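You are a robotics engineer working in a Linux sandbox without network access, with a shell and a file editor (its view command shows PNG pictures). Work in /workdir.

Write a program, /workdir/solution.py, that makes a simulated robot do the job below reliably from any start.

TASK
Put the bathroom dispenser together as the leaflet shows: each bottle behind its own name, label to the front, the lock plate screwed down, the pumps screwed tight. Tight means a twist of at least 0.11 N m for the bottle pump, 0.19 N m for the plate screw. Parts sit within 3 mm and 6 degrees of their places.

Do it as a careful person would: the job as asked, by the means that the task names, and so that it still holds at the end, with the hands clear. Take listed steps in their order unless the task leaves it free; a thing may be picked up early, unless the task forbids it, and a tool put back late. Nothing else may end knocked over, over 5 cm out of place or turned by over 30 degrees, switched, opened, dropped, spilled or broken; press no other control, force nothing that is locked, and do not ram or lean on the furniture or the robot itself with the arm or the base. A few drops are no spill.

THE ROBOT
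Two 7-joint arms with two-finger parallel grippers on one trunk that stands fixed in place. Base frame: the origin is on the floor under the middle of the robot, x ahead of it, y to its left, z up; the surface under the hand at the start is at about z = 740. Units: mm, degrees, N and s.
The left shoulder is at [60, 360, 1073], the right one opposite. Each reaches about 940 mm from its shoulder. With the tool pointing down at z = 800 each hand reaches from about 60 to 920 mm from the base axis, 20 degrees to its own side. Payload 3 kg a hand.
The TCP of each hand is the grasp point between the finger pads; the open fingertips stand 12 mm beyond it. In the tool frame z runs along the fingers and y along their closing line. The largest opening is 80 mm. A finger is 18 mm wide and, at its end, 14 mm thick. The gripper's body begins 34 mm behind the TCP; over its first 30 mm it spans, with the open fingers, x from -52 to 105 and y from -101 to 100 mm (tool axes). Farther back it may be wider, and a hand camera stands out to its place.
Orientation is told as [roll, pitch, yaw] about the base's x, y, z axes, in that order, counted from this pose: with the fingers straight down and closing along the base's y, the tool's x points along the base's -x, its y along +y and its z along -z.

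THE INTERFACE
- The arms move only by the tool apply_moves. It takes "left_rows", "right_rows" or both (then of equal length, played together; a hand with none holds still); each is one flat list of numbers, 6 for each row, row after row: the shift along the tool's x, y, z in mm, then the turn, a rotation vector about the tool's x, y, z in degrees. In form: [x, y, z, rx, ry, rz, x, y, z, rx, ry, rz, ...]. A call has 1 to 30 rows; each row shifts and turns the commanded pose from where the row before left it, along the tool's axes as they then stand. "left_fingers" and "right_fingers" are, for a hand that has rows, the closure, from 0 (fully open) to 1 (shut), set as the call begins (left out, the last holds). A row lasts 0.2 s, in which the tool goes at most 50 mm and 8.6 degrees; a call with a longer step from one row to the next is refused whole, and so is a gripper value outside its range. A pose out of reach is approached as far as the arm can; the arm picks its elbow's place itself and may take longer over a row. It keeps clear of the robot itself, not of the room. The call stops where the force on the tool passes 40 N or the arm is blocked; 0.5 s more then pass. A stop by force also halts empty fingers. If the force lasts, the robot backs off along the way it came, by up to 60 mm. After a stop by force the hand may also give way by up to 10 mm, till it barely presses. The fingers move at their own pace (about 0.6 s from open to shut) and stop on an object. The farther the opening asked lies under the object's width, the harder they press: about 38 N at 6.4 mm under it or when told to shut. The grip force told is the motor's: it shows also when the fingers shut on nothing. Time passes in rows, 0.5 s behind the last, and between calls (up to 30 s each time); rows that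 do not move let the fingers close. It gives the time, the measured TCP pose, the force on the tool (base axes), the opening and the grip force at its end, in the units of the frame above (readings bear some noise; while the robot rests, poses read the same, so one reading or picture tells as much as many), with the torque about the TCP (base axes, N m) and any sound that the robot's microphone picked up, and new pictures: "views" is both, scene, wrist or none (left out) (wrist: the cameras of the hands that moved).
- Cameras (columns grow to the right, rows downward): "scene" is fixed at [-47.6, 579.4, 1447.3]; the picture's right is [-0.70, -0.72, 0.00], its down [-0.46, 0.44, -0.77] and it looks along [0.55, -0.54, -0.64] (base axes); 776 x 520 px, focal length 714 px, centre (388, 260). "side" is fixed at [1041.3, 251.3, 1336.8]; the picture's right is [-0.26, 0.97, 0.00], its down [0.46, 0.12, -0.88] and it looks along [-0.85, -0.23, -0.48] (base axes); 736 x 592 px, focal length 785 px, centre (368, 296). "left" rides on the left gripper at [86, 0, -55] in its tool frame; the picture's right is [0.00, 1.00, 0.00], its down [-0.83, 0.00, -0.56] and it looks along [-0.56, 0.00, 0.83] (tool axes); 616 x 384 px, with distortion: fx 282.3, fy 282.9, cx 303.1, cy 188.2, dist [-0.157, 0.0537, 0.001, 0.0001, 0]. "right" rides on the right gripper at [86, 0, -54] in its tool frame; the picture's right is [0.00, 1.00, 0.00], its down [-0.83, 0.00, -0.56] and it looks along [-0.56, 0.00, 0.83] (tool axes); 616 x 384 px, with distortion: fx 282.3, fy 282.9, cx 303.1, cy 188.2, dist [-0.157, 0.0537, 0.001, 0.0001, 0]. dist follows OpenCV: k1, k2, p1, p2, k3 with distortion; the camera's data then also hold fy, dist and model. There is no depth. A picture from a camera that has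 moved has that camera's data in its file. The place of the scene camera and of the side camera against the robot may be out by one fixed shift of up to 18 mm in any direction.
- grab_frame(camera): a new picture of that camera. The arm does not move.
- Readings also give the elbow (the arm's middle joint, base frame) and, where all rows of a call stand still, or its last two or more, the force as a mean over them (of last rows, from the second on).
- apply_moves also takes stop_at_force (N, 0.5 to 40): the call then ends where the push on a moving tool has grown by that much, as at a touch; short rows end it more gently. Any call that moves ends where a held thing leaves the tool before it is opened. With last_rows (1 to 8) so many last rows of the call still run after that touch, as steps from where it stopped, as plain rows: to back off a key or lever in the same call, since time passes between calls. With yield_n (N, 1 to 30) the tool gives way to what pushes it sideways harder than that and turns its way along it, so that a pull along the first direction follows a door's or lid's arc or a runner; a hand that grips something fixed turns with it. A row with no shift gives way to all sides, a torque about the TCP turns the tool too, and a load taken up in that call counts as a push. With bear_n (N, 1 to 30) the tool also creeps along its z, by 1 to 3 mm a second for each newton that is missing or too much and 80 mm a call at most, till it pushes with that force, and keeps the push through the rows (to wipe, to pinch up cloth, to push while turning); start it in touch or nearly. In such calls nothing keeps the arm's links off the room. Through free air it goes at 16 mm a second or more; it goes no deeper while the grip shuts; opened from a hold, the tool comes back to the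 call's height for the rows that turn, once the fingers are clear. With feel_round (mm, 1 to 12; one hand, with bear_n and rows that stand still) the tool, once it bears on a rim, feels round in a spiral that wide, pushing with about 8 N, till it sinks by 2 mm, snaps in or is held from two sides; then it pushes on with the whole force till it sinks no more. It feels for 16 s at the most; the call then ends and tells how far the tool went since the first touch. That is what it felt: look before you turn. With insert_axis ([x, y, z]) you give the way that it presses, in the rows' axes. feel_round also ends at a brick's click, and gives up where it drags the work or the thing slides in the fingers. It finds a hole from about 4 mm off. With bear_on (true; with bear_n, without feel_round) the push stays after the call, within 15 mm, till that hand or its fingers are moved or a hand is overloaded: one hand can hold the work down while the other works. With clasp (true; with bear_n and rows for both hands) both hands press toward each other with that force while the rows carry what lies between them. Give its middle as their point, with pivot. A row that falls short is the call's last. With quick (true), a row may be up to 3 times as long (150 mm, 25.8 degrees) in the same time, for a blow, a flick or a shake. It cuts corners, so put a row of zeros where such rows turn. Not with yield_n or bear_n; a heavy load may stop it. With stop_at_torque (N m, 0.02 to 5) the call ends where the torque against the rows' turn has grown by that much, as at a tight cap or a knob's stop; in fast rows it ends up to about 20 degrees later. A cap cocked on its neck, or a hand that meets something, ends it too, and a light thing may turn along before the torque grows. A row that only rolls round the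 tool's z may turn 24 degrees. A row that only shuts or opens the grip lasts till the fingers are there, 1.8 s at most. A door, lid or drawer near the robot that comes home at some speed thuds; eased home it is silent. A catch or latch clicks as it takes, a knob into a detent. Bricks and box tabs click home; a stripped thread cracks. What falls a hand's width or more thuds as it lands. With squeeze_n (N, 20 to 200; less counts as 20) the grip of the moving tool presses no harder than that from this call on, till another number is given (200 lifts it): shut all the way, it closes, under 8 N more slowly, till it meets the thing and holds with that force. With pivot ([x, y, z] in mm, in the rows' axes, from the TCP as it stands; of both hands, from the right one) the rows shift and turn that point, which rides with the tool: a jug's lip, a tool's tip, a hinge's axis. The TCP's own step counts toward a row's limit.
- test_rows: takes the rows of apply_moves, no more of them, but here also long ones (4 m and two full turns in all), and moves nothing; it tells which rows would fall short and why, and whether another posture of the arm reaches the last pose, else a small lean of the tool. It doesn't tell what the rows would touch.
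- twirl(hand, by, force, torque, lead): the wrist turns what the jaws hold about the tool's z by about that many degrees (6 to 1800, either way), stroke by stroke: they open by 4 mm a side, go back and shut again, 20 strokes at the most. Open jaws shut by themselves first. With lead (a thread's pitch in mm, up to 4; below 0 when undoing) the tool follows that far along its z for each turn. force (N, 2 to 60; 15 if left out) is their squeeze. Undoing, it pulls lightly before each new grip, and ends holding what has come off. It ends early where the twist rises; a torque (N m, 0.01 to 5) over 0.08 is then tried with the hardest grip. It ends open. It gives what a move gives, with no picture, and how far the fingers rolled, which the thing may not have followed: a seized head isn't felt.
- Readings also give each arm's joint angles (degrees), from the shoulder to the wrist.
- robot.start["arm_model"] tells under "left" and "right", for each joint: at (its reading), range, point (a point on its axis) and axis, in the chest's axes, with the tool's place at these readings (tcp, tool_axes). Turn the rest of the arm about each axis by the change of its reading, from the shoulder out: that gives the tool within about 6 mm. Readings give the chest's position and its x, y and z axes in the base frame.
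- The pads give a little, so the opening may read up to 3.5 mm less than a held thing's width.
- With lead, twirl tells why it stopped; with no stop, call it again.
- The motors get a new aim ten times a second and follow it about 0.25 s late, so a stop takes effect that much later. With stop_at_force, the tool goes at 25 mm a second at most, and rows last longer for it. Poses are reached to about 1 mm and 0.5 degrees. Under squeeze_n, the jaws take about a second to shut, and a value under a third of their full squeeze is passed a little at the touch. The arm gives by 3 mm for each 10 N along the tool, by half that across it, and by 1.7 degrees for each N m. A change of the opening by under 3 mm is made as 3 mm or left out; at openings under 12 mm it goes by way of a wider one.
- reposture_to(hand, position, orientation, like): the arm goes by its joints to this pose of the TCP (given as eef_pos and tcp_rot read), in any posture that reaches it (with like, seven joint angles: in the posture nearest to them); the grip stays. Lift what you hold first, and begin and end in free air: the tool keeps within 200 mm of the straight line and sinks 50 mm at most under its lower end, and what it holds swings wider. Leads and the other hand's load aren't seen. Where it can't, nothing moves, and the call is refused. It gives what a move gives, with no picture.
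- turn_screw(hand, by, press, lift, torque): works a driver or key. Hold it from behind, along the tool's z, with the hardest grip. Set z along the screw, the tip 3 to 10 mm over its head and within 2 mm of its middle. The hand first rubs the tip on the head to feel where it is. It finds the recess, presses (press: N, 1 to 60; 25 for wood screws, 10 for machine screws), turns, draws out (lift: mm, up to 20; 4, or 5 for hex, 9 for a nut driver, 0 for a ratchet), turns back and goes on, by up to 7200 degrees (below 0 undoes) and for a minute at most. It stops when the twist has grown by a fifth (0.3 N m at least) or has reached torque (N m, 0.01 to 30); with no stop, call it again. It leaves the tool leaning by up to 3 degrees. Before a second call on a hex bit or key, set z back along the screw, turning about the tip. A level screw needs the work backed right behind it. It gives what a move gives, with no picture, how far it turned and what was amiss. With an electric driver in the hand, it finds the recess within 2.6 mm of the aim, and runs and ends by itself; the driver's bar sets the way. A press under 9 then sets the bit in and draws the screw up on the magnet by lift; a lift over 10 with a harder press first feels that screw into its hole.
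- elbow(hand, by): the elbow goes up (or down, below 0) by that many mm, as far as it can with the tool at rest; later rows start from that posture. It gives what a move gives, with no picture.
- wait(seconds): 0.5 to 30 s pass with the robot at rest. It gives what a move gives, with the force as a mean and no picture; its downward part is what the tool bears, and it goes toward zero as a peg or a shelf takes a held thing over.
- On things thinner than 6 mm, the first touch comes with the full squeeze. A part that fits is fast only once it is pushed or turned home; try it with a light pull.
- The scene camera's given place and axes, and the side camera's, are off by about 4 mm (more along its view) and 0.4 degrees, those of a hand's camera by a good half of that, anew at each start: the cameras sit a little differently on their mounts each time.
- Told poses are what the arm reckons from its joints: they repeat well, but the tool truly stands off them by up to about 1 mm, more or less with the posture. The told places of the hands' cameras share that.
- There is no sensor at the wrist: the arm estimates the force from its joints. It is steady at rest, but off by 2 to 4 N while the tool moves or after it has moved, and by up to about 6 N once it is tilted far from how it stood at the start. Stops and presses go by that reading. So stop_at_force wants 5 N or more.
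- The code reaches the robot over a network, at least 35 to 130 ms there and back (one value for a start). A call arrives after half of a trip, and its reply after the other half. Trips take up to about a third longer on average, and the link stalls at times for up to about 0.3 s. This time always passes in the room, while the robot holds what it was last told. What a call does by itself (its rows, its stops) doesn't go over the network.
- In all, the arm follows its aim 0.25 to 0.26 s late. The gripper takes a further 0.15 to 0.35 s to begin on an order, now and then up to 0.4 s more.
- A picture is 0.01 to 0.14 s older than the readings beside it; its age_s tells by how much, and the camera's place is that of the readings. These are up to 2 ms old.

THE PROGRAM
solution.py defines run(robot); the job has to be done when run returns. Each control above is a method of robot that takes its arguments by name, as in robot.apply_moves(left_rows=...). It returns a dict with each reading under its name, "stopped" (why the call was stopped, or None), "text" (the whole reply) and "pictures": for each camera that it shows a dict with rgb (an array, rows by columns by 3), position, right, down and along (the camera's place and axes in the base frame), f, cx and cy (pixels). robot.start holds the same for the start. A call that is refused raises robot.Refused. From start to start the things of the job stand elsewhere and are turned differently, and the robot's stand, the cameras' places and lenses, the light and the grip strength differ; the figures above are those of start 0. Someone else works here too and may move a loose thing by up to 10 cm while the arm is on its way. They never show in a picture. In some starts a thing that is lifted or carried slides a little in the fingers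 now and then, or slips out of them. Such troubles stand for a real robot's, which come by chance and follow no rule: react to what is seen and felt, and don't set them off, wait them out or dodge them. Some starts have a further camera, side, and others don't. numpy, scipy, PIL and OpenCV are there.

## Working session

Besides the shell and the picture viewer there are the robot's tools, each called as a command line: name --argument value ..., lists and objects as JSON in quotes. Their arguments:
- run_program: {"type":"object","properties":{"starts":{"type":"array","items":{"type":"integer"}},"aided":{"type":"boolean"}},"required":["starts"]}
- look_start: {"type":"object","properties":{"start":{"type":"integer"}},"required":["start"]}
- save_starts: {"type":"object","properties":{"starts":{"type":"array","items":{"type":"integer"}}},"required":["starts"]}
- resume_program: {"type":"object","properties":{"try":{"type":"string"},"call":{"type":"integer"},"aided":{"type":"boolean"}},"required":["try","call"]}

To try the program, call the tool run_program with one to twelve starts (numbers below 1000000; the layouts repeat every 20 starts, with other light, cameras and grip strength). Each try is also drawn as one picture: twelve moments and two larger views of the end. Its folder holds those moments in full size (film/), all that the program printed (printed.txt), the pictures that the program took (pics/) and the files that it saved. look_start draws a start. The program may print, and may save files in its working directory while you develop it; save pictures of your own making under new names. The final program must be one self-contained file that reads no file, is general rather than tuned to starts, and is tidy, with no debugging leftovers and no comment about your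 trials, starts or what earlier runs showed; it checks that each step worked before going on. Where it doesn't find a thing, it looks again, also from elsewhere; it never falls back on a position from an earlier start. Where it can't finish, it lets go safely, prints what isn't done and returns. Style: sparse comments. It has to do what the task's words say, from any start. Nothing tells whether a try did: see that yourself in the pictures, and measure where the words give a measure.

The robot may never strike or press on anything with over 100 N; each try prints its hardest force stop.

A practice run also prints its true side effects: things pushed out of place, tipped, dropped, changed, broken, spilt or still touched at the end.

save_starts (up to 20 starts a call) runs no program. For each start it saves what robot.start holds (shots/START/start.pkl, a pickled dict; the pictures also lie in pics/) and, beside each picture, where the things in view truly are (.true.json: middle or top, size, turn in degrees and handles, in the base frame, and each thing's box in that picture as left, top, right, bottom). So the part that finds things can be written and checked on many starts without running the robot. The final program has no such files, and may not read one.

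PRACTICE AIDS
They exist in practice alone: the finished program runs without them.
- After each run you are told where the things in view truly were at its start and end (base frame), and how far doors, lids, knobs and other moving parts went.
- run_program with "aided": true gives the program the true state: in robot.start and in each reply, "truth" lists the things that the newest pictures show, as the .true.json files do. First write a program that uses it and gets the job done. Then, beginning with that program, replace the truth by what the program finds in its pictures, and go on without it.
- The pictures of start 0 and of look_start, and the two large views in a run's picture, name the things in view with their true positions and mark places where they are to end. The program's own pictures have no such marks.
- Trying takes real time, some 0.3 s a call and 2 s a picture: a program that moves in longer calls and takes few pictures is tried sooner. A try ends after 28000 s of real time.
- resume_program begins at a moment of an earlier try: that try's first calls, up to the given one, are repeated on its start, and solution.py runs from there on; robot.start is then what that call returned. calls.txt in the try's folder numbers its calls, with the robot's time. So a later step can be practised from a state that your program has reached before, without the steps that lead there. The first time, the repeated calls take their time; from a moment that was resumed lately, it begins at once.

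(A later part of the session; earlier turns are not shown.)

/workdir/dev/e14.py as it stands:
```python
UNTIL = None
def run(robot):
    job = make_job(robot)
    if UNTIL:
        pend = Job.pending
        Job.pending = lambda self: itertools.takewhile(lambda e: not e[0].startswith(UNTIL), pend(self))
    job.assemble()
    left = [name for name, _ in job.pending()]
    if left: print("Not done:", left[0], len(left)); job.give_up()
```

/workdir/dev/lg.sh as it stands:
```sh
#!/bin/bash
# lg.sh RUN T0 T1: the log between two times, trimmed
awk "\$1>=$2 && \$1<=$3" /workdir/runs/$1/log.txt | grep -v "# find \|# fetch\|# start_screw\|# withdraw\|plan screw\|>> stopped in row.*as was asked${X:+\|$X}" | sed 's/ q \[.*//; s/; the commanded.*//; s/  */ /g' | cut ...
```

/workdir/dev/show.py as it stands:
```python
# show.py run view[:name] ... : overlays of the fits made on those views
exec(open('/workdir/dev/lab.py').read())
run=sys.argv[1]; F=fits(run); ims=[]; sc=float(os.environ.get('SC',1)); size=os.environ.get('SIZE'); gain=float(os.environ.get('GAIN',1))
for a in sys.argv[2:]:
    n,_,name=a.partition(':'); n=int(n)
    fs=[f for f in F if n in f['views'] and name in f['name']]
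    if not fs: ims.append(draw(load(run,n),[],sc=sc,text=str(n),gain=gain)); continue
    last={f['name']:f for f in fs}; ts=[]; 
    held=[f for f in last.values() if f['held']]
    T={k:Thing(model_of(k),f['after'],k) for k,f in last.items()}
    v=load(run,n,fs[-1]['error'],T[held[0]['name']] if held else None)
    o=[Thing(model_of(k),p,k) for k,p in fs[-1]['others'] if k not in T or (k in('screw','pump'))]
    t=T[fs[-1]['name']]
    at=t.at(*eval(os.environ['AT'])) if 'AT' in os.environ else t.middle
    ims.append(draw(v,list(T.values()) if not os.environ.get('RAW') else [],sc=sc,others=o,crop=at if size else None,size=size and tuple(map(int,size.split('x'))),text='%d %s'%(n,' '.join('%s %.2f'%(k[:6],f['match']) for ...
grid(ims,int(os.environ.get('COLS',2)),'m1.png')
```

```bash
cd /workdir; ls runs | tail -3; ls dev/src; dev/mk.sh dev/src/dbg.py dev/e14.py; (timeout 500 python dev/mock.py 0 7 2>&1 | tail -8 | cut -c1-200)
```

```text
053_start89
054_start89
055_start89
a_head.py
b_arm.py
c_shapes.py
d_vision.py
dbg.py
e_hands.py
f_finder.py
g_job.py
h_run.py
2856 solution.py
L0 (428, 50) 37s lotion:r4.1 shampo:r2.9 lock p:r0.6 shower:l0.1 screw:r3.4 screw:r4.3 screwd:l0.5 pump:r0.0 pump:l0.6 pump:l0.9
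     start_screw: right load hits stands -0; hand_over: hands near 13; set_pump: right load hits stands -6; set_pump: left load hits stands -6
L7 (428, -100) 35s lotion:r0.4 shampo:r0.7 lock p:r1.0 shower:l0.4 screw:r3.9 screw:r3.8 screwd:l1.1 pump:r0.0 pump:l2.9 pump:r1.4
     start_screw: right load hits stands -0; hand_over: hands near 13; set_pump: right load hits stands -6; set_pump: left load hits stands -6
```

run_program --starts '[90,91,92,93,94,95,96,97,98,99]' --aided true

```text
start 90: the program ran to its end; ended at 1205 s after 556 calls; force stops 1, the hardest at 40 N; side effects: none; picture: runs/056_start90/film.png
truly, at the start (base frame, mm): shampoo dispenser bottle middle [366.0, 266.0, 817.0], turned -163.0 degrees; shower gel dispenser bottle middle [498.0, 240.0, 817.0], turned -90.0 degrees; lotion dispenser bottle middle [400.0, 158.0, 817.0], turned -26.0 degrees; lock plate middle [408.0, -50.0, 764.0], turned -90.0 degrees; bottle pump middle [351.0, -255.0, 823.0], turned -90.0 degrees; bottle pump middle [395.0, -316.0, 764.0], turned -94.0 degrees; bottle pump middle [481.0, -275.0, 823.0], turned -90.0 degrees; plate screw middle [338.0, 137.0, 753.0], turned 128.0 degrees; plate screw middle [354.0, 50.0, 753.0], turned 142.0 degrees; dispenser leaflet middle [685.0, -50.0, 873.0], turned -90.0 degrees; dispenser holder middle [513.0, -50.0, 811.0], turned -90.0 degrees; dispenser job board middle [428.0, -50.0, 800.0], turned -90.0 degrees; cross screwdriver middle [328.0, -110.0, 765.0], turned -90.0 degrees
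truly, at the end (base frame, mm): shampoo dispenser bottle middle [515.0, 20.0, 829.0], turned -89.0 degrees; shower gel dispenser bottle middle [498.0, 240.0, 817.0], turned -90.0 degrees; lotion dispenser bottle middle [517.0, -120.0, 829.0], turned -89.0 degrees; lock plate middle [453.0, -203.0, 759.0], turned -90.0 degrees; bottle pump middle [351.0, -255.0, 823.0], turned -90.0 degrees; bottle pump middle [402.0, -320.0, 767.0], turned -116.0 degrees; bottle pump middle [481.0, -275.0, 823.0], turned -90.0 degrees; plate screw middle [338.0, 137.0, 753.0], turned 128.0 degrees; plate screw middle [354.0, 50.0, 753.0], turned 142.0 degrees
Could not seat the shower gel bottle: the right arm was stopped: stopped in row 10 (right hand): the held thing left the tool; the commanded pose is now the measured one.
Could not take the lock plate: no hand can get at the lock plate.
Could not take the lock plate: no hand can get at the lock plate.
Could not take the lock plate: no hand can get at the lock plate.
Could not take the lock plate: no hand can get at the lock plate.
Could not take the lock plate: no hand can get at the lock plate.
Could not take the lock plate: no hand can get at the lock plate.
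Could not take the lock plate: no hand can get at the lock plate.
Could not take the lock plate: no hand can get at the lock plate.
Could not take the lock plate: no hand can get at the lock plate.
Could not take the lock plate: no hand can get at the lock plate.
Could not take the lock plate: no hand can get at the lock plate.
Could not take the lock plate: the left arm was stopped: stopped in row 5 (left hand): the force on the tool passed its limit at 40 N (the readings are from after the stop); the commanded pose is now the measured one.
Could not take the lock plate: no hand can get at the lock plate.
Could not take the lock plate: no hand can get at the lock plate.
Not done: take the lock plate 18

start 91: the program ran to its end; ended at 1624 s after 941 calls; force stops 0; side effects: none; picture: runs/056_start91/film.png
truly, at the start (base frame, mm): shampoo dispenser bottle middle [407.0, 184.0, 817.0], turned 37.0 degrees; shower gel dispenser bottle middle [568.0, 206.0, 817.0], turned -124.0 degrees; lotion dispenser bottle middle [468.0, 105.0, 817.0], turned -90.0 degrees; lock plate middle [458.0, -100.0, 764.0], turned -90.0 degrees; bottle pump middle [401.0, -305.0, 823.0], turned -90.0 degrees; bottle pump middle [463.0, -365.0, 764.0], turned 90.0 degrees; bottle pump middle [531.0, -325.0, 823.0], turned -90.0 degrees; plate screw middle [378.0, 45.0, 762.0], turned -90.0 degrees; plate screw middle [378.0, -15.0, 762.0], turned -90.0 degrees; cross screwdriver middle [378.0, -160.0, 765.0], turned -90.0 degrees; dispenser leaflet middle [739.0, -108.0, 873.0], turned -90.0 degrees; dispenser holder middle [563.0, -100.0, 811.0], turned -90.0 degrees; dispenser job board middle [478.0, -100.0, 800.0], turned -90.0 degrees
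truly, at the end (base frame, mm): shampoo dispenser bottle middle [563.0, -30.0, 829.0], turned -92.0 degrees; shower gel dispenser bottle middle [563.0, -100.0, 829.0], turned -91.0 degrees; lotion dispenser bottle middle [562.0, -170.0, 829.0], turned -92.0 degrees; lock plate middle [563.0, -101.0, 875.0], turned -90.0 degrees; bottle pump middle [556.0, -100.0, 860.0], turned -89.0 degrees; bottle pump middle [557.0, -30.0, 860.0], turned -90.0 degrees; bottle pump middle [555.0, -170.0, 860.0], turned -91.0 degrees; plate screw middle [564.0, 22.0, 873.0], turned 125.0 degrees; plate screw middle [561.0, -222.0, 873.0], turned 107.0 degrees; dispenser leaflet middle [739.0, -108.0, 873.0], turned -90.0 degrees; dispenser holder middle [563.0, -100.0, 811.0], turned -91.0 degrees; dispenser job board middle [478.0, -100.0, 800.0], turned -90.0 degrees; cross screwdriver middle [379.0, -160.0, 765.0], turned -90.0 degrees

start 92: the program ran to its end; ended at 1805 s after 1031 calls; force stops 0; side effects: none; picture: runs/056_start92/film.png
truly, at the start (base frame, mm): shampoo dispenser bottle middle [353.0, 200.0, 817.0], turned -90.0 degrees; shower gel dispenser bottle middle [498.0, 190.0, 817.0], turned -90.0 degrees; lotion dispenser bottle middle [427.0, 87.0, 817.0], turned -136.0 degrees; lock plate middle [408.0, -100.0, 764.0], turned -90.0 degrees; bottle pump middle [351.0, -305.0, 823.0], turned -90.0 degrees; bottle pump middle [392.0, -373.0, 764.0], turned -105.0 degrees; bottle pump middle [481.0, -325.0, 823.0], turned -90.0 degrees; plate screw middle [328.0, 45.0, 762.0], turned -90.0 degrees; plate screw middle [328.0, -15.0, 762.0], turned -90.0 degrees; dispenser leaflet middle [685.0, -112.0, 873.0], turned -90.0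 degrees; dispenser holder middle [513.0, -100.0, 811.0], turned -90.0 degrees; cross screwdriver middle [328.0, -160.0, 765.0], turned -90.0 degrees; dispenser job board middle [428.0, -100.0, 800.0], turned -90.0 degrees
truly, at the end (base frame, mm): shampoo dispenser bottle middle [512.0, -30.0, 829.0], turned -91.0 degrees; shower gel dispenser bottle middle [512.0, -100.0, 829.0], turned -91.0 degrees; lotion dispenser bottle middle [512.0, -170.0, 829.0], turned -91.0 degrees; lock plate middle [512.0, -99.0, 875.0], turned -90.0 degrees; bottle pump middle [505.0, -100.0, 860.0], turned -90.0 degrees; bottle pump middle [505.0, -30.0, 860.0], turned -89.0 degrees; bottle pump middle [505.0, -170.0, 860.0], turned -91.0 degrees; plate screw middle [512.0, 22.0, 873.0], turned 75.0 degrees; plate screw middle [511.0, -222.0, 873.0], turned 120.0 degrees; dispenser leaflet middle [685.0, -112.0, 873.0], turned -90.0 degrees; dispenser holder middle [512.0, -100.0, 811.0], turned -90.0 degrees; dispenser job board middle [428.0, -100.0, 800.0], turned -90.0 degrees; cross screwdriver middle [328.0, -159.0, 765.0], turned -86.0 degrees
Could not seat the shower gel bottle: the left arm was stopped: stopped in row 26 (left hand): the held thing left the tool; the commanded pose is now the measured one.
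Could not seat the shower gel bottle: the shower gel bottle is not where it was.

start 93: the program ran to its end; ended at 1978 s after 1124 calls; force stops 1, the hardest at 40 N; side effects: none; picture: runs/056_start93/film.png
truly, at the start (base frame, mm): shampoo dispenser bottle middle [414.0, 183.0, 817.0], turned 51.0 degrees; shower gel dispenser bottle middle [548.0, 190.0, 817.0], turned -90.0 degrees; lotion dispenser bottle middle [482.0, 83.0, 817.0], turned 127.0 degrees; lock plate middle [458.0, -100.0, 764.0], turned -90.0 degrees; bottle pump middle [401.0, -305.0, 823.0], turned -90.0 degrees; bottle pump middle [465.0, -360.0, 764.0], turned -75.0 degrees; bottle pump middle [531.0, -325.0, 823.0], turned -90.0 degrees; plate screw middle [378.0, 45.0, 762.0], turned -90.0 degrees; plate screw middle [378.0, -15.0, 762.0], turned -90.0 degrees; dispenser leaflet middle [736.0, -129.0, 873.0], turned -92.0 degrees; dispenser holder middle [563.0, -100.0, 811.0], turned -90.0 degrees
truly, at the end (base frame, mm): shampoo dispenser bottle middle [562.0, -30.0, 829.0], turned -92.0 degrees; shower gel dispenser bottle middle [561.0, -100.0, 829.0], turned -92.0 degrees; lotion dispenser bottle middle [560.0, -170.0, 829.0], turned -92.0 degrees; lock plate middle [561.0, -99.0, 875.0], turned -91.0 degrees; bottle pump middle [554.0, -100.0, 860.0], turned -93.0 degrees; bottle pump middle [555.0, -30.0, 860.0], turned -92.0 degrees; bottle pump middle [553.0, -170.0, 860.0], turned -92.0 degrees; plate screw middle [562.0, 22.0, 873.0], turned 97.0 degrees; plate screw middle [559.0, -222.0, 873.0], turned 128.0 degrees; dispenser leaflet middle [736.0, -129.0, 873.0], turned -92.0 degrees; dispenser holder middle [561.0, -100.0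, 811.0], turned -91.0 degrees; dispenser job board middle [478.0, -100.0, 800.0], turned -90.0 degrees; cross screwdriver middle [378.0, -159.0, 765.0], turned -87.0 degrees
Could not seat the shampoo bottle: the left arm was stopped: stopped in row 9 (left hand): the held thing left the tool; the commanded pose is now the measured one.
Could not seat the shower gel bottle: the left arm was stopped: stopped in row 27 (left hand): the held thing left the tool; the commanded pose is now the measured one.

start 94: the program ran to its end; ended at 840 s after 419 calls; force stops 5, the hardest at 42 N; side effects: none; picture: runs/056_start94/film.png
truly, at the start (base frame, mm): shampoo dispenser bottle middle [403.0, 150.0, 817.0], turned -90.0 degrees; shower gel dispenser bottle middle [548.0, 140.0, 817.0], turned -90.0 degrees; lotion dispenser bottle middle [458.0, 43.0, 817.0], turned 147.0 degrees; lock plate middle [458.0, -150.0, 764.0], turned -90.0 degrees; bottle pump middle [401.0, -355.0, 823.0], turned -90.0 degrees; bottle pump middle [441.0, -445.0, 823.0], turned -90.0 degrees; bottle pump middle [531.0, -375.0, 823.0], turned -90.0 degrees; plate screw middle [378.0, -5.0, 762.0], turned -90.0 degrees; plate screw middle [378.0, -65.0, 762.0], turned -90.0 degrees; cross screwdriver middle [378.0, -210.0, 765.0], turned -90.0 degrees; dispenser holder middle [563.0, -150.0, 811.0], turned -90.0 degrees; dispenser job board middle [478.0, -150.0, 800.0], turned -90.0 degrees; dispenser leaflet middle [737.0, -143.0, 873.0], turned -90.0 degrees
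truly, at the end (base frame, mm): shampoo dispenser bottle middle [403.0, 150.0, 817.0], turned -90.0 degrees; shower gel dispenser bottle middle [548.0, 140.0, 817.0], turned -90.0 degrees; lotion dispenser bottle middle [472.0, 82.0, 775.0], turned 175.0 degrees; lock plate middle [458.0, -150.0, 764.0], turned -90.0 degrees; bottle pump middle [400.0, -355.0, 823.0], turned -88.0 degrees; bottle pump middle [441.0, -445.0, 823.0], turned -90.0 degrees; bottle pump middle [531.0, -375.0, 823.0], turned -90.0 degrees; plate screw middle [378.0, -5.0, 762.0], turned -90.0 degrees; plate screw middle [378.0, -65.0, 762.0], turned -90.0 degrees
Could not seat the lotion bottle: the lotion bottle does not come to rest in its place.
Could not seat the lotion bottle: the lotion bottle is not where it was.
Could not seat the lotion bottle: the lotion bottle is not where it was.
Could not take stock: the right arm was stopped: stopped in row 16 (right hand): the force on the tool passed its limit at 40 N (the readings are from after the stop); the commanded pose is now the measured one.
Could not seat the lotion bottle: the lotion bottle is not where it was.
Could not seat the lotion bottle: the lotion bottle is not where it was.
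Could not seat the lotion bottle: the lotion bottle is not where it was.
Could not take stock: the right arm was stopped: stopped in row 16 (right hand): the force on the tool passed its limit at 40 N (the readings are from after the stop); the commanded pose is now the measured one.
Could not seat the lotion bottle: the lotion bottle is not where it was.
Could not seat the lotion bottle: the lotion bottle is not where it was.
Could not seat the lotion bottle: the lotion bottle is not where it was.
Could not take stock: the right arm was stopped: stopped in row 16 (right hand): the force on the tool passed its limit at 40 N (the readings are from after the stop); the commanded pose is now the measured one.
Could not take stock: the lotion bottle does not come to stand on the board.
Could not seat the lotion bottle: the lotion bottle is not where it was.
Could not seat the lotion bottle: the lotion bottle is not where it was.
Could not seat the lotion bottle: the lotion bottle is not where it was.
Could not take stock: the lotion bottle does not come to stand on the board.
Could not seat the lotion bottle: the lotion bottle is not where it was.
Could not seat the lotion bottle: the lotion bottle is not where it was.
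Not done: seat the lotion bottle 20

start 95: the program ran to its end; ended at 2469 s after 1313 calls; force stops 0; side effects: none; picture: runs/056_start95/film.png
truly, at the start (base frame, mm): shampoo dispenser bottle middle [403.0, 300.0, 817.0], turned -90.0 degrees; shower gel dispenser bottle middle [539.0, 271.0, 817.0], turned 93.0 degrees; lotion dispenser bottle middle [468.0, 205.0, 817.0], turned -90.0 degrees; lock plate middle [458.0, 0.0, 764.0], turned -90.0 degrees; bottle pump middle [401.0, -205.0, 823.0], turned -90.0 degrees; bottle pump middle [441.0, -295.0, 823.0], turned -90.0 degrees; bottle pump middle [531.0, -225.0, 823.0], turned -90.0 degrees; plate screw middle [359.0, 184.0, 754.0], turned 144.0 degrees; plate screw middle [378.0, 85.0, 762.0], turned -90.0 degrees; dispenser holder middle [563.0, 0.0, 811.0], turned -90.0 degrees; cross screwdriver middle [378.0, -60.0, 765.0], turned -90.0 degrees; dispenser leaflet middle [739.0, -82.0, 873.0], turned -90.0 degrees; dispenser job board middle [478.0, 0.0, 800.0], turned -90.0 degrees
truly, at the end (base frame, mm): shampoo dispenser bottle middle [565.0, 71.0, 829.0], turned -92.0 degrees; shower gel dispenser bottle middle [565.0, 1.0, 829.0], turned -92.0 degrees; lotion dispenser bottle middle [564.0, -69.0, 829.0], turned -92.0 degrees; lock plate middle [565.0, 1.0, 875.0], turned -91.0 degrees; bottle pump middle [558.0, 0.0, 860.0], turned -86.0 degrees; bottle pump middle [559.0, 71.0, 860.0], turned -92.0 degrees; bottle pump middle [557.0, -69.0, 860.0], turned -91.0 degrees; plate screw middle [566.0, 123.0, 873.0], turned -8.0 degrees; plate screw middle [563.0, -121.0, 873.0], turned 146.0 degrees; dispenser leaflet middle [739.0, -82.0, 873.0], turned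 -90.0 degrees; dispenser holder middle [565.0, 1.0, 811.0], turned -91.0 degrees; dispenser job board middle [478.0, 0.0, 800.0], turned -90.0 degrees; cross screwdriver middle [380.0, -57.0, 763.0], turned -87.0 degrees
Could not seat the shower gel bottle: the left arm was stopped: stopped in row 30 (left hand): the held thing left the tool; the commanded pose is now the measured one.
Could not tighten the left screw: the right arm was stopped: stopped in row 7 (right hand): the held thing left the tool; the commanded pose is now the measured one.
Could not put a pump on the shower gel bottle: the right arm was stopped: stopped in row 16 (right hand): the held thing left the tool; the commanded pose is now the measured one.
Could not put a pump on the shower gel bottle: the right arm was stopped: stopped in row 14 (right hand): the held thing left the tool; the commanded pose is now the measured one.
Could not put a pump on the shower gel bottle: the fingers met something on their way to the pump.

start 96: the program ran to its end; ended at 1460 s after 901 calls; force stops 0; side effects: none; picture: runs/056_start96/film.png
truly, at the start (base frame, mm): shampoo dispenser bottle middle [403.0, 250.0, 817.0], turned -90.0 degrees; shower gel dispenser bottle middle [559.0, 247.0, 817.0], turned 52.0 degrees; lotion dispenser bottle middle [468.0, 155.0, 817.0], turned -90.0 degrees; lock plate middle [458.0, -50.0, 764.0], turned -90.0 degrees; bottle pump middle [401.0, -255.0, 823.0], turned -90.0 degrees; bottle pump middle [441.0, -345.0, 823.0], turned -90.0 degrees; bottle pump middle [531.0, -275.0, 823.0], turned -90.0 degrees; plate screw middle [378.0, 95.0, 762.0], turned -90.0 degrees; plate screw middle [378.0, 35.0, 762.0], turned -90.0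 degrees; cross screwdriver middle [378.0, -110.0, 765.0], turned -90.0 degrees; dispenser leaflet middle [736.0, -50.0, 873.0], turned -91.0 degrees; dispenser holder middle [563.0, -50.0, 811.0], turned -90.0 degrees; dispenser job board middle [478.0, -50.0, 800.0], turned -90.0 degrees
truly, at the end (base frame, mm): shampoo dispenser bottle middle [562.0, 19.0, 829.0], turned -91.0 degrees; shower gel dispenser bottle middle [562.0, -51.0, 829.0], turned -91.0 degrees; lotion dispenser bottle middle [562.0, -121.0, 829.0], turned -91.0 degrees; lock plate middle [562.0, -52.0, 875.0], turned -90.0 degrees; bottle pump middle [555.0, -51.0, 860.0], turned -92.0 degrees; bottle pump middle [555.0, 19.0, 860.0], turned -91.0 degrees; bottle pump middle [555.0, -121.0, 860.0], turned -90.0 degrees; plate screw middle [562.0, 71.0, 873.0], turned 123.0 degrees; plate screw middle [562.0, -173.0, 873.0], turned 152.0 degrees; dispenser leaflet middle [736.0, -50.0, 873.0], turned -91.0 degrees; dispenser holder middle [562.0, -51.0, 811.0], turned -90.0 degrees; dispenser job board middle [478.0, -50.0, 800.0], turned -90.0 degrees; cross screwdriver middle [377.0, -109.0, 765.0], turned -89.0 degrees

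start 97: the program ran to its end; ended at 1870 s after 1113 calls; force stops 0; side effects: none; picture: runs/056_start97/film.png
truly, at the start (base frame, mm): shampoo dispenser bottle middle [503.0, 300.0, 817.0], turned -90.0 degrees; shower gel dispenser bottle middle [661.0, 290.0, 817.0], turned 111.0 degrees; lotion dispenser bottle middle [568.0, 205.0, 817.0], turned -90.0 degrees; lock plate middle [558.0, 0.0, 764.0], turned -90.0 degrees; bottle pump middle [501.0, -205.0, 823.0], turned -90.0 degrees; bottle pump middle [541.0, -295.0, 823.0], turned -90.0 degrees; bottle pump middle [631.0, -225.0, 823.0], turned -90.0 degrees; plate screw middle [491.0, 178.0, 754.0], turned -86.0 degrees; plate screw middle [478.0, 85.0, 762.0], turned -90.0 degrees; cross screwdriver middle [478.0, -60.0, 765.0], turned -90.0 degrees; dispenser job board middle [578.0, 0.0, 800.0], turned -90.0 degrees; dispenser holder middle [663.0, 0.0, 811.0], turned -90.0 degrees; dispenser leaflet middle [838.0, -4.0, 873.0], turned -91.0 degrees; softener cover middle [623.0, 226.0, 629.0], turned -90.0 degrees
truly, at the end (base frame, mm): shampoo dispenser bottle middle [663.0, 70.0, 829.0], turned -92.0 degrees; shower gel dispenser bottle middle [663.0, 0.0, 829.0], turned -91.0 degrees; lotion dispenser bottle middle [662.0, -70.0, 829.0], turned -91.0 degrees; lock plate middle [663.0, 0.0, 875.0], turned -91.0 degrees; bottle pump middle [656.0, 0.0, 860.0], turned -90.0 degrees; bottle pump middle [657.0, 70.0, 860.0], turned -90.0 degrees; bottle pump middle [655.0, -70.0, 860.0], turned -91.0 degrees; plate screw middle [664.0, 122.0, 873.0], turned -21.0 degrees; plate screw middle [662.0, -122.0, 873.0], turned 108.0 degrees; dispenser holder middle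 [663.0, 0.0, 811.0], turned -90.0 degrees; dispenser leaflet middle [838.0, -4.0, 873.0], turned -91.0 degrees; dispenser job board middle [578.0, 0.0, 800.0], turned -90.0 degrees; cross screwdriver middle [478.0, -62.0, 765.0], turned -90.0 degrees
Could not seat the shower gel bottle: the right arm was stopped: stopped in row 3 (right hand): the held thing left the tool; the commanded pose is now the measured one.
Could not put in the left screw: the left arm was stopped: stopped in row 5 (left hand): the held thing left the tool; the commanded pose is now the measured one.
Could not tighten the left screw: the left arm was stopped: stopped in row 8 (left hand): the held thing left the tool; the commanded pose is now the measured one.
Could not tighten the left screw: the right arm was stopped: stopped in row 4 (right hand): the held thing left the tool; the commanded pose is now the measured one.

start 98: the program ran to its end; ended at 1635 s after 959 calls; force stops 0; side effects: none; picture: runs/056_start98/film.png
truly, at the start (base frame, mm): shampoo dispenser bottle middle [453.0, 150.0, 817.0], turned -90.0 degrees; shower gel dispenser bottle middle [598.0, 140.0, 817.0], turned -90.0 degrees; lotion dispenser bottle middle [518.0, 55.0, 817.0], turned -90.0 degrees; lock plate middle [508.0, -150.0, 764.0], turned -90.0 degrees; bottle pump middle [451.0, -355.0, 823.0], turned -90.0 degrees; bottle pump middle [502.0, -394.0, 764.0], turned 108.0 degrees; bottle pump middle [581.0, -375.0, 823.0], turned -90.0 degrees; plate screw middle [428.0, -5.0, 762.0], turned -90.0 degrees; plate screw middle [428.0, -65.0, 762.0], turned -90.0 degrees; cross screwdriver middle [428.0, -210.0, 765.0], turned -90.0 degrees; dispenser job board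 middle [528.0, -150.0, 800.0], turned -90.0 degrees; dispenser holder middle [613.0, -150.0, 811.0], turned -90.0 degrees; dispenser leaflet middle [785.0, -150.0, 873.0], turned -90.0 degrees
truly, at the end (base frame, mm): shampoo dispenser bottle middle [610.0, -79.0, 829.0], turned -91.0 degrees; shower gel dispenser bottle middle [611.0, -149.0, 829.0], turned -90.0 degrees; lotion dispenser bottle middle [612.0, -219.0, 829.0], turned -90.0 degrees; lock plate middle [612.0, -149.0, 875.0], turned -90.0 degrees; bottle pump middle [604.0, -150.0, 860.0], turned -89.0 degrees; bottle pump middle [604.0, -80.0, 860.0], turned -89.0 degrees; bottle pump middle [605.0, -220.0, 860.0], turned -89.0 degrees; plate screw middle [610.0, -27.0, 873.0], turned 80.0 degrees; plate screw middle [612.0, -271.0, 873.0], turned 86.0 degrees; dispenser leaflet middle [785.0, -150.0, 873.0], turned -90.0 degrees; dispenser holder middle [611.0, -149.0, 811.0], turned -90.0 degrees; dispenser job board middle [528.0, -150.0, 800.0], turned -90.0 degrees; cross screwdriver middle [427.0, -209.0, 765.0], turned -89.0 degrees

start 99: the program ran to its end; ended at 1788 s after 1025 calls; force stops 1, the hardest at 40 N; side effects: none; picture: runs/056_start99/film.png
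truly, at the start (base frame, mm): shampoo dispenser bottle middle [453.0, 150.0, 817.0], turned -90.0 degrees; shower gel dispenser bottle middle [598.0, 140.0, 817.0], turned -90.0 degrees; lotion dispenser bottle middle [529.0, 67.0, 817.0], turned -135.0 degrees; lock plate middle [508.0, -150.0, 764.0], turned -90.0 degrees; bottle pump middle [451.0, -355.0, 823.0], turned -90.0 degrees; bottle pump middle [500.0, -403.0, 764.0], turned 84.0 degrees; bottle pump middle [581.0, -375.0, 823.0], turned -90.0 degrees; plate screw middle [428.0, -5.0, 762.0], turned -90.0 degrees; plate screw middle [428.0, -65.0, 762.0], turned -90.0 degrees; cross screwdriver middle [428.0, -210.0, 765.0], turned -90.0 degrees; dispenser job board middle [528.0, -150.0, 800.0], turned -90.0 degrees; dispenser holder middle [613.0, -150.0, 811.0], turned -90.0 degrees
truly, at the end (base frame, mm): shampoo dispenser bottle middle [612.0, -80.0, 829.0], turned -92.0 degrees; shower gel dispenser bottle middle [612.0, -150.0, 829.0], turned -91.0 degrees; lotion dispenser bottle middle [611.0, -220.0, 829.0], turned -91.0 degrees; lock plate middle [612.0, -151.0, 875.0], turned -91.0 degrees; bottle pump middle [605.0, -151.0, 860.0], turned -88.0 degrees; bottle pump middle [606.0, -80.0, 860.0], turned -91.0 degrees; bottle pump middle [604.0, -220.0, 860.0], turned -91.0 degrees; plate screw middle [613.0, -28.0, 873.0], turned 112.0 degrees; plate screw middle [610.0, -272.0, 873.0], turned 102.0 degrees; dispenser leaflet middle [793.0, -160.0, 873.0], turned -90.0 degrees; dispenser holder middle [612.0, -150.0, 811.0], turned -91.0 degrees; dispenser job board middle [528.0, -150.0, 800.0], turned -90.0 degrees; cross screwdriver middle [424.0, -210.0, 765.0], turned -89.0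 degrees
Could not put the screwdriver back: the screwdriver slipped in the fingers.
Could not put the screwdriver back: the screwdriver is not where it was.
Could not put the screwdriver back: the screwdriver is not where it was.
Could not take stock: the screwdriver is not where it was.
Could not put the screwdriver back: the screwdriver is not where it was.
Could not take stock: the screwdriver slipped in the fingers.
```

```bash
cd /workdir; X="settle\| view \|is_caught\|fit holder" W=140 dev/lg.sh 056_start94 100 330 | grep -v "low way\|# hover\|# spot" | head -60
```

```text
 103 @ unwind right [-143. 54. 127. 142. -40. 80. 7.] -> [-28. -30. 0. 145. -0. 64. -28.] [ 400. -540. 1090.]
 107 fit shampoo bo m0.89 v19 [403. 151.4 748.6] yaw -0.0 tilt 0.0 d [-1.2 0.3 0. ] 0.1 | err -0.0 1.4 -1.4 tyaw 0 tilt 0
 109 fit shower gel m0.94 v20 [548. 141.8 748.6] yaw -0.0 tilt 0.0 d [-0.6 0.5 0. ] 0.1 | err -0.0 1.8 -1.4 tyaw 0 tilt 0
 113 fit lotion bot m0.91 v21 [458.4 44.4 748.6] yaw -123.3 tilt 0.0 d [-0.5 0.1 0. ] 1.3 | err 0.4 1.4 -1.4 tyaw -123 tilt 0
 113 # read_label lotion bottle call 48
 113 plan lotion bottle ('0.16', 'right', 'yaw -33') 0.4s
 116 # pick lotion bottle call 49
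 124 fit lotion bot m0.95 v22 [459.7 42.1 748.6] yaw -123.0 tilt 0.0 d [ 1.2 -2.3 0. ] 0.2 | err 1.7 -0.9 -1.4 tyaw -123 tilt 0
 125 fit lotion bot m0.86 v23 [459.6 42.2 748.6] yaw -123.0 tilt 0.0 d [-0. 0. 0.] 0.0 | err 1.6 -0.8 -1.4 tyaw -123 tilt 0
 129 sink -> False r [459.7 43. 852.5] [0.0, 0.1, -33.3] F [1.0, -1.4, 1.1] Tz 0.0 w 66.0
 131 shut w 49.9
 131 close_on -> None r [459.6 43. 852.4] [0.0, 0.0, -32.9] F [1.1, -1.4, 1.0] Tz 0.02 w 49.9
 139 fit lotion bot m0.98 v24 [ 564.7 -221.4 816.7] yaw -0.4 tilt 0.5 d [ 0.3 -0.8 2.4] 0.6 HELD | err 0.5 0.1 0.7 tyaw 0 tilt 0
 144 fit lotion bot m0.99 v25 [ 563.6 -219.7 804.1] yaw -0.3 tilt 0.2 d [ 0.1 0.2 -0. ] 0.1 HELD | err 0.8 -0.7 1.1 tyaw 0 tilt 0
 151 sink -> True r [ 563.7 -319.8 900.7] [0.4, -0.3, 89.8] F [1.3, -0.2, 0.8] Tz -0.15 w 49.9
 151 lower -> 38.6 r [ 563.7 -319.8 900.7] [0.4, -0.3, 89.8] F [1.3, -0.2, 0.8] Tz -0.15 w 49.9
 168 >> the right tool went since the first touch: [-2.6, 2.0, -0.5]
 169 sink -> True r [ 560.6 -317.2 896.1] [0.3, -0.1, 90.2] F [-0.5, 0.3, 1.5] Tz 0.05 w 49.9
 169 lower -> 34.0 r [ 560.6 -317.2 896.1] [0.3, -0.1, 90.2] F [-0.5, 0.3, 1.5] Tz 0.05 w 49.9
 186 >> the right tool went since the first touch: [3.4, 3.4, -0.8]
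 188 sink -> True r [ 564.1 -315. 895.1] [0.3, -0.2, 89.7] F [0.4, 0.7, 1.8] Tz -0.09 w 49.9
 188 lower -> 33.0 r [ 564.1 -315. 895.1] [0.3, -0.2, 89.7] F [0.4, 0.7, 1.8] Tz -0.09 w 49.9
 188 PRINT Could not seat the lotion bottle: the lotion bottle does not come to rest in its place.
 201 @ unwind right [-95. 28. 108. 124. -29. 68. -63.] -> [ 4. -9. 1. 122. 0. 67. -85.] [ 564. -315. 1119.]
 201 # find_load call 83
 202 fit lotion bot m0.15 v26 [ 564.8 -315.7 1014.5] yaw 0.0 tilt 1.2 d [ 0.1 -1.2 -2.6] 1.5 HELD | err 0.6 -40.1 -36.5 tyaw -1 tilt 82
 202 fit lotion bot m0.17 v26 [ 564.7 -318.6 1008.2] yaw -0.1 tilt 1.2 d [-0. -4. 3.2] 0.9 HELD | err 0.4 -40.3 -42.8 tyaw -1 tilt 82
 202 fit lotion bot m0.27 v26 [ 564.5 -320.7 1031.3] yaw -0.1 tilt 1.1 d [-0.2 -6.1 14.2] 1.2 HELD | err -0.1 -44.8 -19.7 tyaw -1 tilt 82
 202 fit lotion bot m0.42 v26 [ 564.9 -288. 1029.4] yaw -0.0 tilt 18.2 d [0.1 0.2 2.6] 2.5 HELD | err 0.7 -32.0 -25.0 tyaw -1 tilt 82
 202 fit lotion bot m0.50 v26 [ 564.9 -276.6 1032.3] yaw -0.0 tilt 22.4 d [ 0. -3.9 -0.4] 3.4 HELD | err 0.6 -25.1 -23.7 tyaw -1 tilt 82
 213 ===== seat the lotion bottle call 87
 213 # seat_bottle lotion bottle call 87
 222 fit shampoo bo m0.94 v29 [403.7 151.7 748.6] yaw -0.0 tilt 0.0 d [0.7 0.4 0. ] 0.0 | err 0.7 1.7 -1.4 tyaw 0 tilt 0
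 224 fit shower gel m0.95 v30 [548.5 141.6 748.6] yaw 0.1 tilt 0.0 d [ 0.5 -0.2 0. ] 0.1 | err 0.5 1.6 -1.4 tyaw 0 tilt 0
 230 fit lotion bot m0.04 v31 [ 565.9 -256. 811.1] yaw 0.6 tilt 0.6 d [-0. -1.8 -3.9] 0.2 HELD | err 1.3 -38.6 -37.9 tyaw 1 tilt 82
 230 fit lotion bot m0.06 v31 [ 565.9 -255.7 810.3] yaw 0.7 tilt 1.1 d [-0. -1.4 1.3] 0.8 HELD | err 1.4 -37.5 -38.7 tyaw 1 tilt 82
 230 PRINT Could not seat the lotion bottle: the lotion bottle is not where it was.
 239 # find_load call 103
 240 fit lotion bot m0.18 v32 [ 565.8 -252.1 944.8] yaw 0.7 tilt 0.6 d [ 0.1 2.3 -2.3] 0.9 HELD | err 1.7 -35.8 -36.2 tyaw 1 tilt 82
 240 fit lotion bot m0.39 v32 [ 565.5 -227.9 960.2] yaw 0.6 tilt 17.3 d [0. 0.2 3.3] 1.6 HELD | err 1.4 -30.8 -23.8 tyaw 1 tilt 82
 240 fit lotion bot m0.44 v32 [ 566.3 -310.9 941.8] yaw 0.8 tilt 23.4 d [0.1 1.9 0.6] 2.8 HELD | err 1.9 -67.3 -44.8 tyaw 1 tilt 82
 252 ===== seat the lotion bottle call 107
 252 # seat_bottle lotion bottle call 107
 258 fit shampoo bo m0.86 v35 [402.6 150.3 748.6] yaw -0.5 tilt 0.0 d [-1.1 -1.4 0. ] 0.5 | err -0.4 0.3 -1.4 tyaw 0 tilt 0
 261 fit shower gel m0.88 v36 [547.5 140.3 748.6] yaw 0.0 tilt 0.0 d [-1.1 -1.4 0. ] 0.1 | err -0.5 0.3 -1.4 tyaw 0 tilt 0
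 267 fit lotion bot m0.00 v37 [ 563.8 -248.9 812.5] yaw 0.7 tilt 4.8 d [ 0. 5.7 -2.5] 4.8 HELD | err 0.8 -36.5 -36.7 tyaw -1 tilt 82
 267 fit lotion bot m0.04 v37 [ 563.8 -253.7 810.2] yaw 0.7 tilt 0.4 d [0. 1. 1.1] 0.3 HELD | err 0.7 -35.3 -38.8 tyaw -1 tilt 82
 267 PRINT Could not seat the lotion bottle: the lotion bottle is not where it was.
 277 # find_load call 123
 278 fit lotion bot m0.23 v38 [ 563.8 -251.9 943.9] yaw 0.2 tilt 1.5 d [ 0.1 2.2 -3.6] 1.4 HELD | err 0.9 -35.6 -38.1 tyaw -2 tilt 82
 278 fit lotion bot m0.42 v38 [ 563.7 -227.3 958.8] yaw 0.0 tilt 17.9 d [-0.1 0.6 1.4] 1.8 HELD | err 0.5 -29.8 -26.4 tyaw -2 tilt 82
 278 fit lotion bot m0.51 v38 [ 563.7 -211.8 944.7] yaw -0.1 tilt 26.2 d [-0.1 -1.3 -2.5] 0.2 HELD | err 0.6 -23.4 -44.1 tyaw -2 tilt 82
 289 # put_aside right call 127
 289 # set_down right call 127
 298 >> stopped in row 16 (right hand): the force on the tool passed its limit at 40 N (the readings are from after the stop); the command
 298 PRINT Could not take stock: the right arm was stopped: stopped in row 16 (right hand): the force on the tool passed its limit at 40 N (
 307 # find_load call 136
 308 fit lotion bot m0.13 v40 [ 478.6 -326.6 946. ] yaw 89.7 tilt 2.6 d [-1.2 0. -0.8] 1.9 HELD | err 34.6 -1.3 -49.1 tyaw -87 tilt 108
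 308 fit lotion bot m0.28 v40 [ 482.1 -326.8 954.4] yaw 89.7 tilt 0.8 d [ 2.3 -0.1 1.6] 0.2 HELD | err 36.0 -1.6 -40.7 tyaw -87 tilt 108
 308 fit lotion bot m0.35 v40 [ 466.7 -326.5 956.1] yaw 89.7 tilt 14.0 d [0.2 0.1 2.2] 5.4 HELD | err 35.9 -1.2 -40.9 tyaw -87 tilt 108
```

```bash
cd /workdir; awk '$1>=131 && $1<=222' runs/056_start94/log.txt | grep -v "lotion" | cut -c1-150 | tr -s ' ' | head -24; python dev/show.py 056_start94 24 25 2>&1 | tail -2
```

```text
 131 shut w 49.9
 131 close_on -> None r [459.6 43. 852.4] [0.0, 0.0, -32.9] F [1.1, -1.4, 1.0] Tz 0.02 w 49.9
 131 is_caught -> False r [459.6 43. 852.4] [0.0, 0.0, -32.9] F [1.1, -1.4, 1.0] Tz 0.02 w 49.9
 132 # hover call 58
 132 low way [459.7 42.4 882.5] [ 494.8 -221.5 882.5] [ 494.8 -221.5 918.5] [ 564.8 -221.5 918.5] [ 564.8 -221.5 918.5]
 139 view 24 right [ 564.4 -221.2 918.2] [0.0, -0.1, 89.5] q [-57 30 73 130 -40 48 -46] elb [ 224 -468 1334]
 139 fit holder m0.88 v24 [ 564.1 -149.5 748.6] yaw -0.3 tilt 0.0 d [-1. 1.6 0. ] 0.0 | err 1.1 0.5 0.6 tyaw 0 tilt 0
 143 settle -> None r [ 564. -220.4 905.6] [0.4, -0.4, 89.5] F [0.1, -0.3, 1.2] Tz -0.04 w 49.9
 144 view 25 right [ 563.9 -220.2 905.6] [0.4, -0.4, 89.5] q [-55 32 71 130 -42 47 -46] elb [ 232 -470 1328]
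 144 fit holder m0.75 v25 [ 563.7 -149.7 748.6] yaw -0.2 tilt 0.0 d [-0.4 -0.2 0. ] 0.1 | err 0.7 0.3 0.6 tyaw 0 tilt 0
 144 fit holder m0.81 v25 [ 563.5 -247.7 748.6] yaw -0.1 tilt 0.0 d [ 0.1 -0. 0. ] 0.1 | err 0.5 -97.7 0.6 tyaw 0 tilt 0
 144 fit holder m0.84 v25 [ 563.5 -233.7 748.6] yaw -0.0 tilt 0.0 d [ 0.1 -0. 0. ] 0.2 | err 0.5 -83.7 0.6 tyaw 0 tilt 0
 144 fit holder m0.86 v25 [ 563.6 -205.7 748.6] yaw -0.1 tilt 0.0 d [ 0.1 -0. 0. ] 0.1 | err 0.6 -55.7 0.6 tyaw 0 tilt 0
 149 settle -> None r [ 563.8 -317.6 908.7] [0.1, -0.7, 90.0] F [0.5, 6.2, 11.1] Tz -0.06 w 49.9
 151 >> stopped in row 4 (right hand): the force on the tool changed by as much as was asked; the commanded pose now lies on the row's lin
 151 sink -> True r [ 563.7 -319.8 900.7] [0.4, -0.3, 89.8] F [1.3, -0.2, 0.8] Tz -0.15 w 49.9
 151 lower -> 38.6 r [ 563.7 -319.8 900.7] [0.4, -0.3, 89.8] F [1.3, -0.2, 0.8] Tz -0.15 w 49.9
 168 >> the right tool went since the first touch: [-2.6, 2.0, -0.5]
 169 >> stopped in row 2 (right hand): the force on the tool changed by as much as was asked; the commanded pose now lies on the row's lin
 169 sink -> True r [ 560.6 -317.2 896.1] [0.3, -0.1, 90.2] F [-0.5, 0.3, 1.5] Tz 0.05 w 49.9
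 169 lower -> 34.0 r [ 560.6 -317.2 896.1] [0.3, -0.1, 90.2] F [-0.5, 0.3, 1.5] Tz 0.05 w 49.9
 186 >> the right tool went since the first touch: [3.4, 3.4, -0.8]
 188 >> stopped in row 2 (right hand): the force on the tool changed by as much as was asked; the commanded pose now lies on the row's lin
 188 sink -> True r [ 564.1 -315. 895.1] [0.3, -0.2, 89.7] F [0.4, 0.7, 1.8] Tz -0.09 w 49.9
```

View /workdir/viz/m1.png

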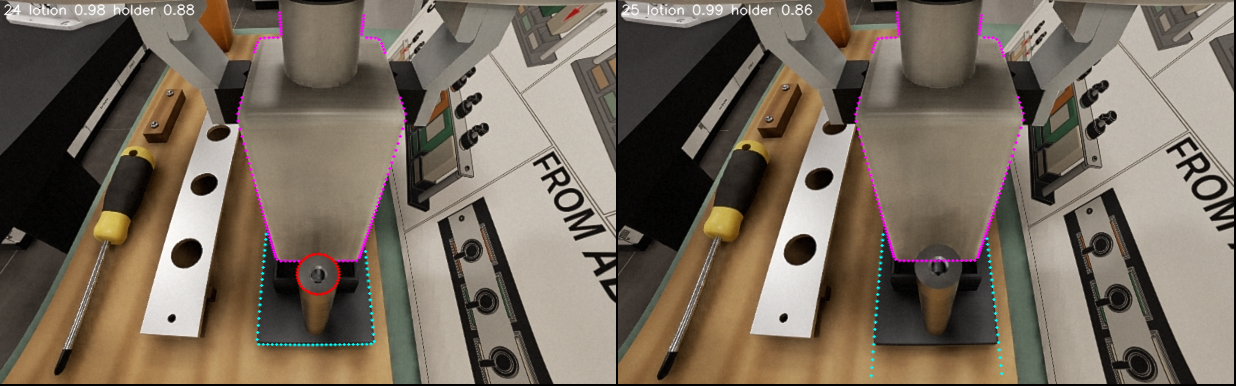

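```bash
cd /workdir; grep -n "doubles" -B1 -A7 dev/src/c_shapes.py | cut -c1-190 | head -60; grep -n "\.refit(\|\.shows(" dev/src/[e-g]*.py | cut -c1-170; sed -n '/^def fit(/,/^def fit_area/p' dev/src/d_vision.py
```

```text
60-
61:    `details` are rims that only show from nearby. `doubles` are poses, in its own frame, in which it looks much the same.
62-    """
63-
64-    def __init__(self, solids, rims=(), spots=(), stances=(), grasps=(), sides=(), squeeze=40, spacing=6.0,
65:                 standing=FLAT, in_hand=(SLID,), rolls=(0,), doubles=(), details=()):
66-        self.solids, self.rims, self.details, self.spots, self.stances = solids, rims, details, spots, stances
67-        self.grasps, self.sides, self.squeeze, self.spacing = grasps, sides, squeeze, spacing
68:        self.standing, self.in_hand, self.rolls, self.doubles = standing, in_hand, rolls, doubles
69-        self.corners = np.vstack([solid.corners for solid in solids])
70-        self.middle = (self.corners.min(0) + self.corners.max(0)) / 2
71-
72-    @cached_property
73-    def tumbles(self):
74-        """The stances in which it can come down on other things, or beside the board."""
75-        tilt, _, yaws = self.stances[-1]
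--
170-    @property
171:    def doubles(self):
172:        poses = [] if self.carrier else [compose(self.pose, double) for double in self.model.doubles]
173-        return [pose for pose in poses if self.lies or pose[1][2, 2] > 0]
174-
175-    def at(self, *local):
176-        return carry(self.pose, vec(*local))
177-
178-    def seat(self, *local, yaw=0.0):
179-        """A place on it, which moves with it."""
--
263-    spots=[("dark", 1.0, border(36, 130, 11)), ("dark", -1.0, border(50, 144, 4))],
264:    stances=[Stance(LEVEL, 0, range(-90, 90, 3))], doubles=LENGTHWISE)
265-POST_TOP = Model([rod([(-2, 8), (0, 8)], outlined=False)], rims=[(ring((0, 0, 0), 8.2), 1), (ring((0, 0, 0), 2.7, 12), -1)])
266-NAME_TAG = lattice(-30, np.arange(-22, 23, 2), (16, 19, 22, 25))
267-
268-PLATE = Model(
269-    [block((-22, 22), (-134, 134), (0, PLATE_THICKNESS), "light", outlined=False)],
270-    rims=[(rectangle(22, 134, PLATE_THICKNESS), SHINY)]
271-    + [(ring((0, y, PLATE_THICKNESS), 13), -1) for y in POCKETS]
--
280-       for y in (35, -35, 105, -105) for roll in (90, -90) for yaw in (90, -90)],
281:    in_hand=(FIRM, SLID), rolls=(0, 25, -25, 55, -55, 90), doubles=LENGTHWISE)
282-HOLE = Model([rod([(-1, 5), (0, 5)], outlined=False)], rims=[(ring((0, 0, 0), 2.9, 16), -1)])
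283-
284-
285-SIDES = (0, 90, 180, 270)
286-
287-
288-def bottle_model(colour):
--
301-           for yaw in range(0, 360, 45) for lean in (0, 20, -20)],
302:        rolls=(0, 30, -30), doubles=[(Z * 109, spin(X * 180))],
303-        sides=[Side(95, 66, 50, (45, 35, 55), 10), Side(60, 66, 50, (0, 25, -25), 14), Side(25, 66, 50, (0, -25), 14)])
304-
305-
306-BOTTLES = {name: bottle_model(colour)
307-           for name, colour in (("shampoo", "orange"), ("shower gel", "green"), ("lotion", "light"))}
308-MOUTH = Model([rod([(-2, 12.3), (0, 12.3)], outlined=False)], rims=[(ring((0, 0, 0), 8.9), -1)])
309-LABEL = lattice(-25, np.arange(-17, 18), np.arange(43, 86)).reshape(35, 43, 3)
dev/src/e_hands.py:141:        near = self.refit(thing, views), thing.pose
dev/src/e_hands.py:144:            if self.refit(thing, views, WIDE) < near[0] + 0.1 * (near[0] > GOOD_MATCH):
dev/src/e_hands.py:385:        if in_view and not (self.scene.shows(thing, [view]) and (thing.held or norm(thing.p - p) < 25)):
dev/src/e_hands.py:415:        if not slid and self.scene.shows(thing, views):
dev/src/e_hands.py:549:            if seat.carrier in self.scene.things and not self.scene.shows(seat.carrier, [view]):
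dev/src/f_finder.py:37:                if bottle.found and not bottle.lies and self.scene.refit(bottle, views) > GOOD_MATCH:
dev/src/f_finder.py:65:            if self.scene.refit(self.plate, views) < GOOD_MATCH / 2:
dev/src/f_finder.py:78:                    self.scene.refit(thing, views)
dev/src/f_finder.py:161:                    match = self.scene.refit(thing, views)
dev/src/f_finder.py:177:            if self.scene.shows(thing, views[-1:]) and thing.match > GOOD_MATCH + 0.2 * thing.suspect:
dev/src/f_finder.py:201:        if not self.scene.shows(pump, views):
dev/src/g_job.py:317:        if not self.scene.shows(bottle, [view]):
dev/src/g_job.py:548:        self.scene.shows(self.driver, [view])
dev/src/g_job.py:714:        if not self.scene.shows(self.plate, views):
def fit(thing, views, others=(), play=FLAT, frame=LEVEL, reaches=NEAR, lens=None):
    """Moves a thing till its edges lie on those in the views. Returns how well they match, from 0 to 1.

    `play` is how far it may shift and turn along the frame's axes. With `lens`, that one's mount is corrected too.
    """
    p, R = thing.pose
    spread = np.concatenate([play, [2, 2, 4, 0.3, 0.3, 0.3] if lens else []])
    free = np.flatnonzero(spread)
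    x = np.concatenate([np.zeros(6), lens.error if lens else []])

    def misses(x):
        thing.pose = p + frame @ x[:3], spin(frame @ x[3:6]) @ R
        if lens:
            lens.error = x[6:].copy()
        return np.concatenate([((view.project(carry(owner.pose, points)) - edges) * outward).sum(1)
                               for owner, view, points, outward, edges in pairs])

    for reach in reaches:
        seen = [(thing, view, *outline(thing, view, others)) for view in views]
        count = sum(len(entry[2]) for entry in seen)
        if lens:
            seen += [(view.hand, view, *seams(view)) for view in views]
        pairs, weights = [], []
        for owner, view, points, outward, tones in seen:
            world = carry(owner.pose, points)
            near = 170 / np.linalg.norm(world - view.eye[0], axis=1, keepdims=True)
            pixels, zoom = view.project(world), np.clip(near, 1, 3 if owner is thing else 1)
            offset, strength = nearest_edges(view, pixels, outward * zoom, tones, reach)
            pairs.append((owner, view, points, outward / zoom, pixels + offset[:, None] * outward * zoom))
            weights.append(ramp(strength, 0.02, 0.10))
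        weights, miss = np.concatenate(weights), misses(x)
        J = np.column_stack([(misses(x + 0.01 * np.eye(len(x))[k]) - miss) / 0.01 for k in free])
        step, stiffness = np.zeros(len(free)), spread[free] ** -2.0
        for _ in range(6):
            w = weights / (1 + ((miss + J @ step) / (0.3 * reach)) ** 2)
            step = -np.linalg.solve(J.T * w @ J + np.diag(stiffness), J.T * w @ miss + stiffness * x[free])
        x[free] += step
        good = weights * (np.abs(misses(x)) < 1.2)
    colours = [share for colour, weight, points in thing.model.spots if weight > 0 and (colour != "wood" or thing.model is BOARD)
               for share in share_of(colour, carry(thing.pose, points), views, others, thing)]
    thing.match = good[:count].sum() / max(count, 10) * ramp((sum(colours) + 0.3) / (len(colours) + 1), 0.08, 0.3)
    return thing.match


class Patch:
    """A part of a picture at two pixels to the mm, as a map of what stands out from its ground."""

    def __init__(self, view, centre, half, others):
        self.view, self.scale = view, 2 * norm(centre - view.eye[0]) / view.lens.focal[0]
        self.corner = view.project(centre) - half / self.scale
        rows, columns = np.indices((2 * half + 1,) * 2)
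        pixels = self.corner + np.stack([columns, rows], -1) / self.scale
        logs = np.log(sample(view.rgb, pixels))
        plates = [other for other in others if other.model is PLATE and other.contains([centre - Z * 7], -6)]
        if plates:
            top = np.zeros(rows.shape, np.uint8)
            cv2.fillConvexPoly(top, np.int32(self.project(carry(plates[0].pose, rectangle(21, 133, PLATE_THICKNESS)))), 1)
            bright = cv2.morphologyEx(np.where(top, logs[..., 1], -9), cv2.MORPH_CLOSE, np.ones((25, 25)))
            found = top * ramp(bright - logs[..., 1], 0.15, 0.6)
        else:
            paler, finer = self.relief(logs[..., 2] - logs[..., 0], 51), self.relief(logs[..., 1], 21)
            found = np.minimum(1, ramp(paler, 0.02, 0.25) + ramp(np.abs(finer), 0.03, 0.4))
        found *= sample(view.open_area(others, "wood", centre[2]), pixels) * view.framed(pixels)
        grain = 0.1 * ((rows + columns) % 2)  # keeps faint marks from correlating well
        self.map = np.float32(found + grain)

    @staticmethod
    def relief(image, size):
        coded = np.uint8(np.clip(128 + 100 * (image - np.median(image)), 0, 255))
        return (np.float32(coded) - cv2.medianBlur(coded, size)) / 100

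    def project(self, points):
        return (self.view.project(points) - self.corner) * self.scale

    def likeness(self, thing, places, half=28):
        """How well the thing's shape fits with its middle at each place."""
        shape = np.zeros((2 * half + 1,) * 2, np.uint8)
        for solid in thing.model.solids:
            corners = self.project(carry(thing.pose, solid.corners)) - self.project(thing.middle) + half
            cv2.fillConvexPoly(shape, cv2.convexHull(np.int32(16 * corners)), 255, cv2.LINE_8, 4)
        scores = cv2.matchTemplate(self.map, cv2.GaussianBlur(np.float32(shape), (0, 0), 1), cv2.TM_CCOEFF_NORMED)
        return sample(scores, self.project(places) - half)


def fit_area(thing, views, others):
```

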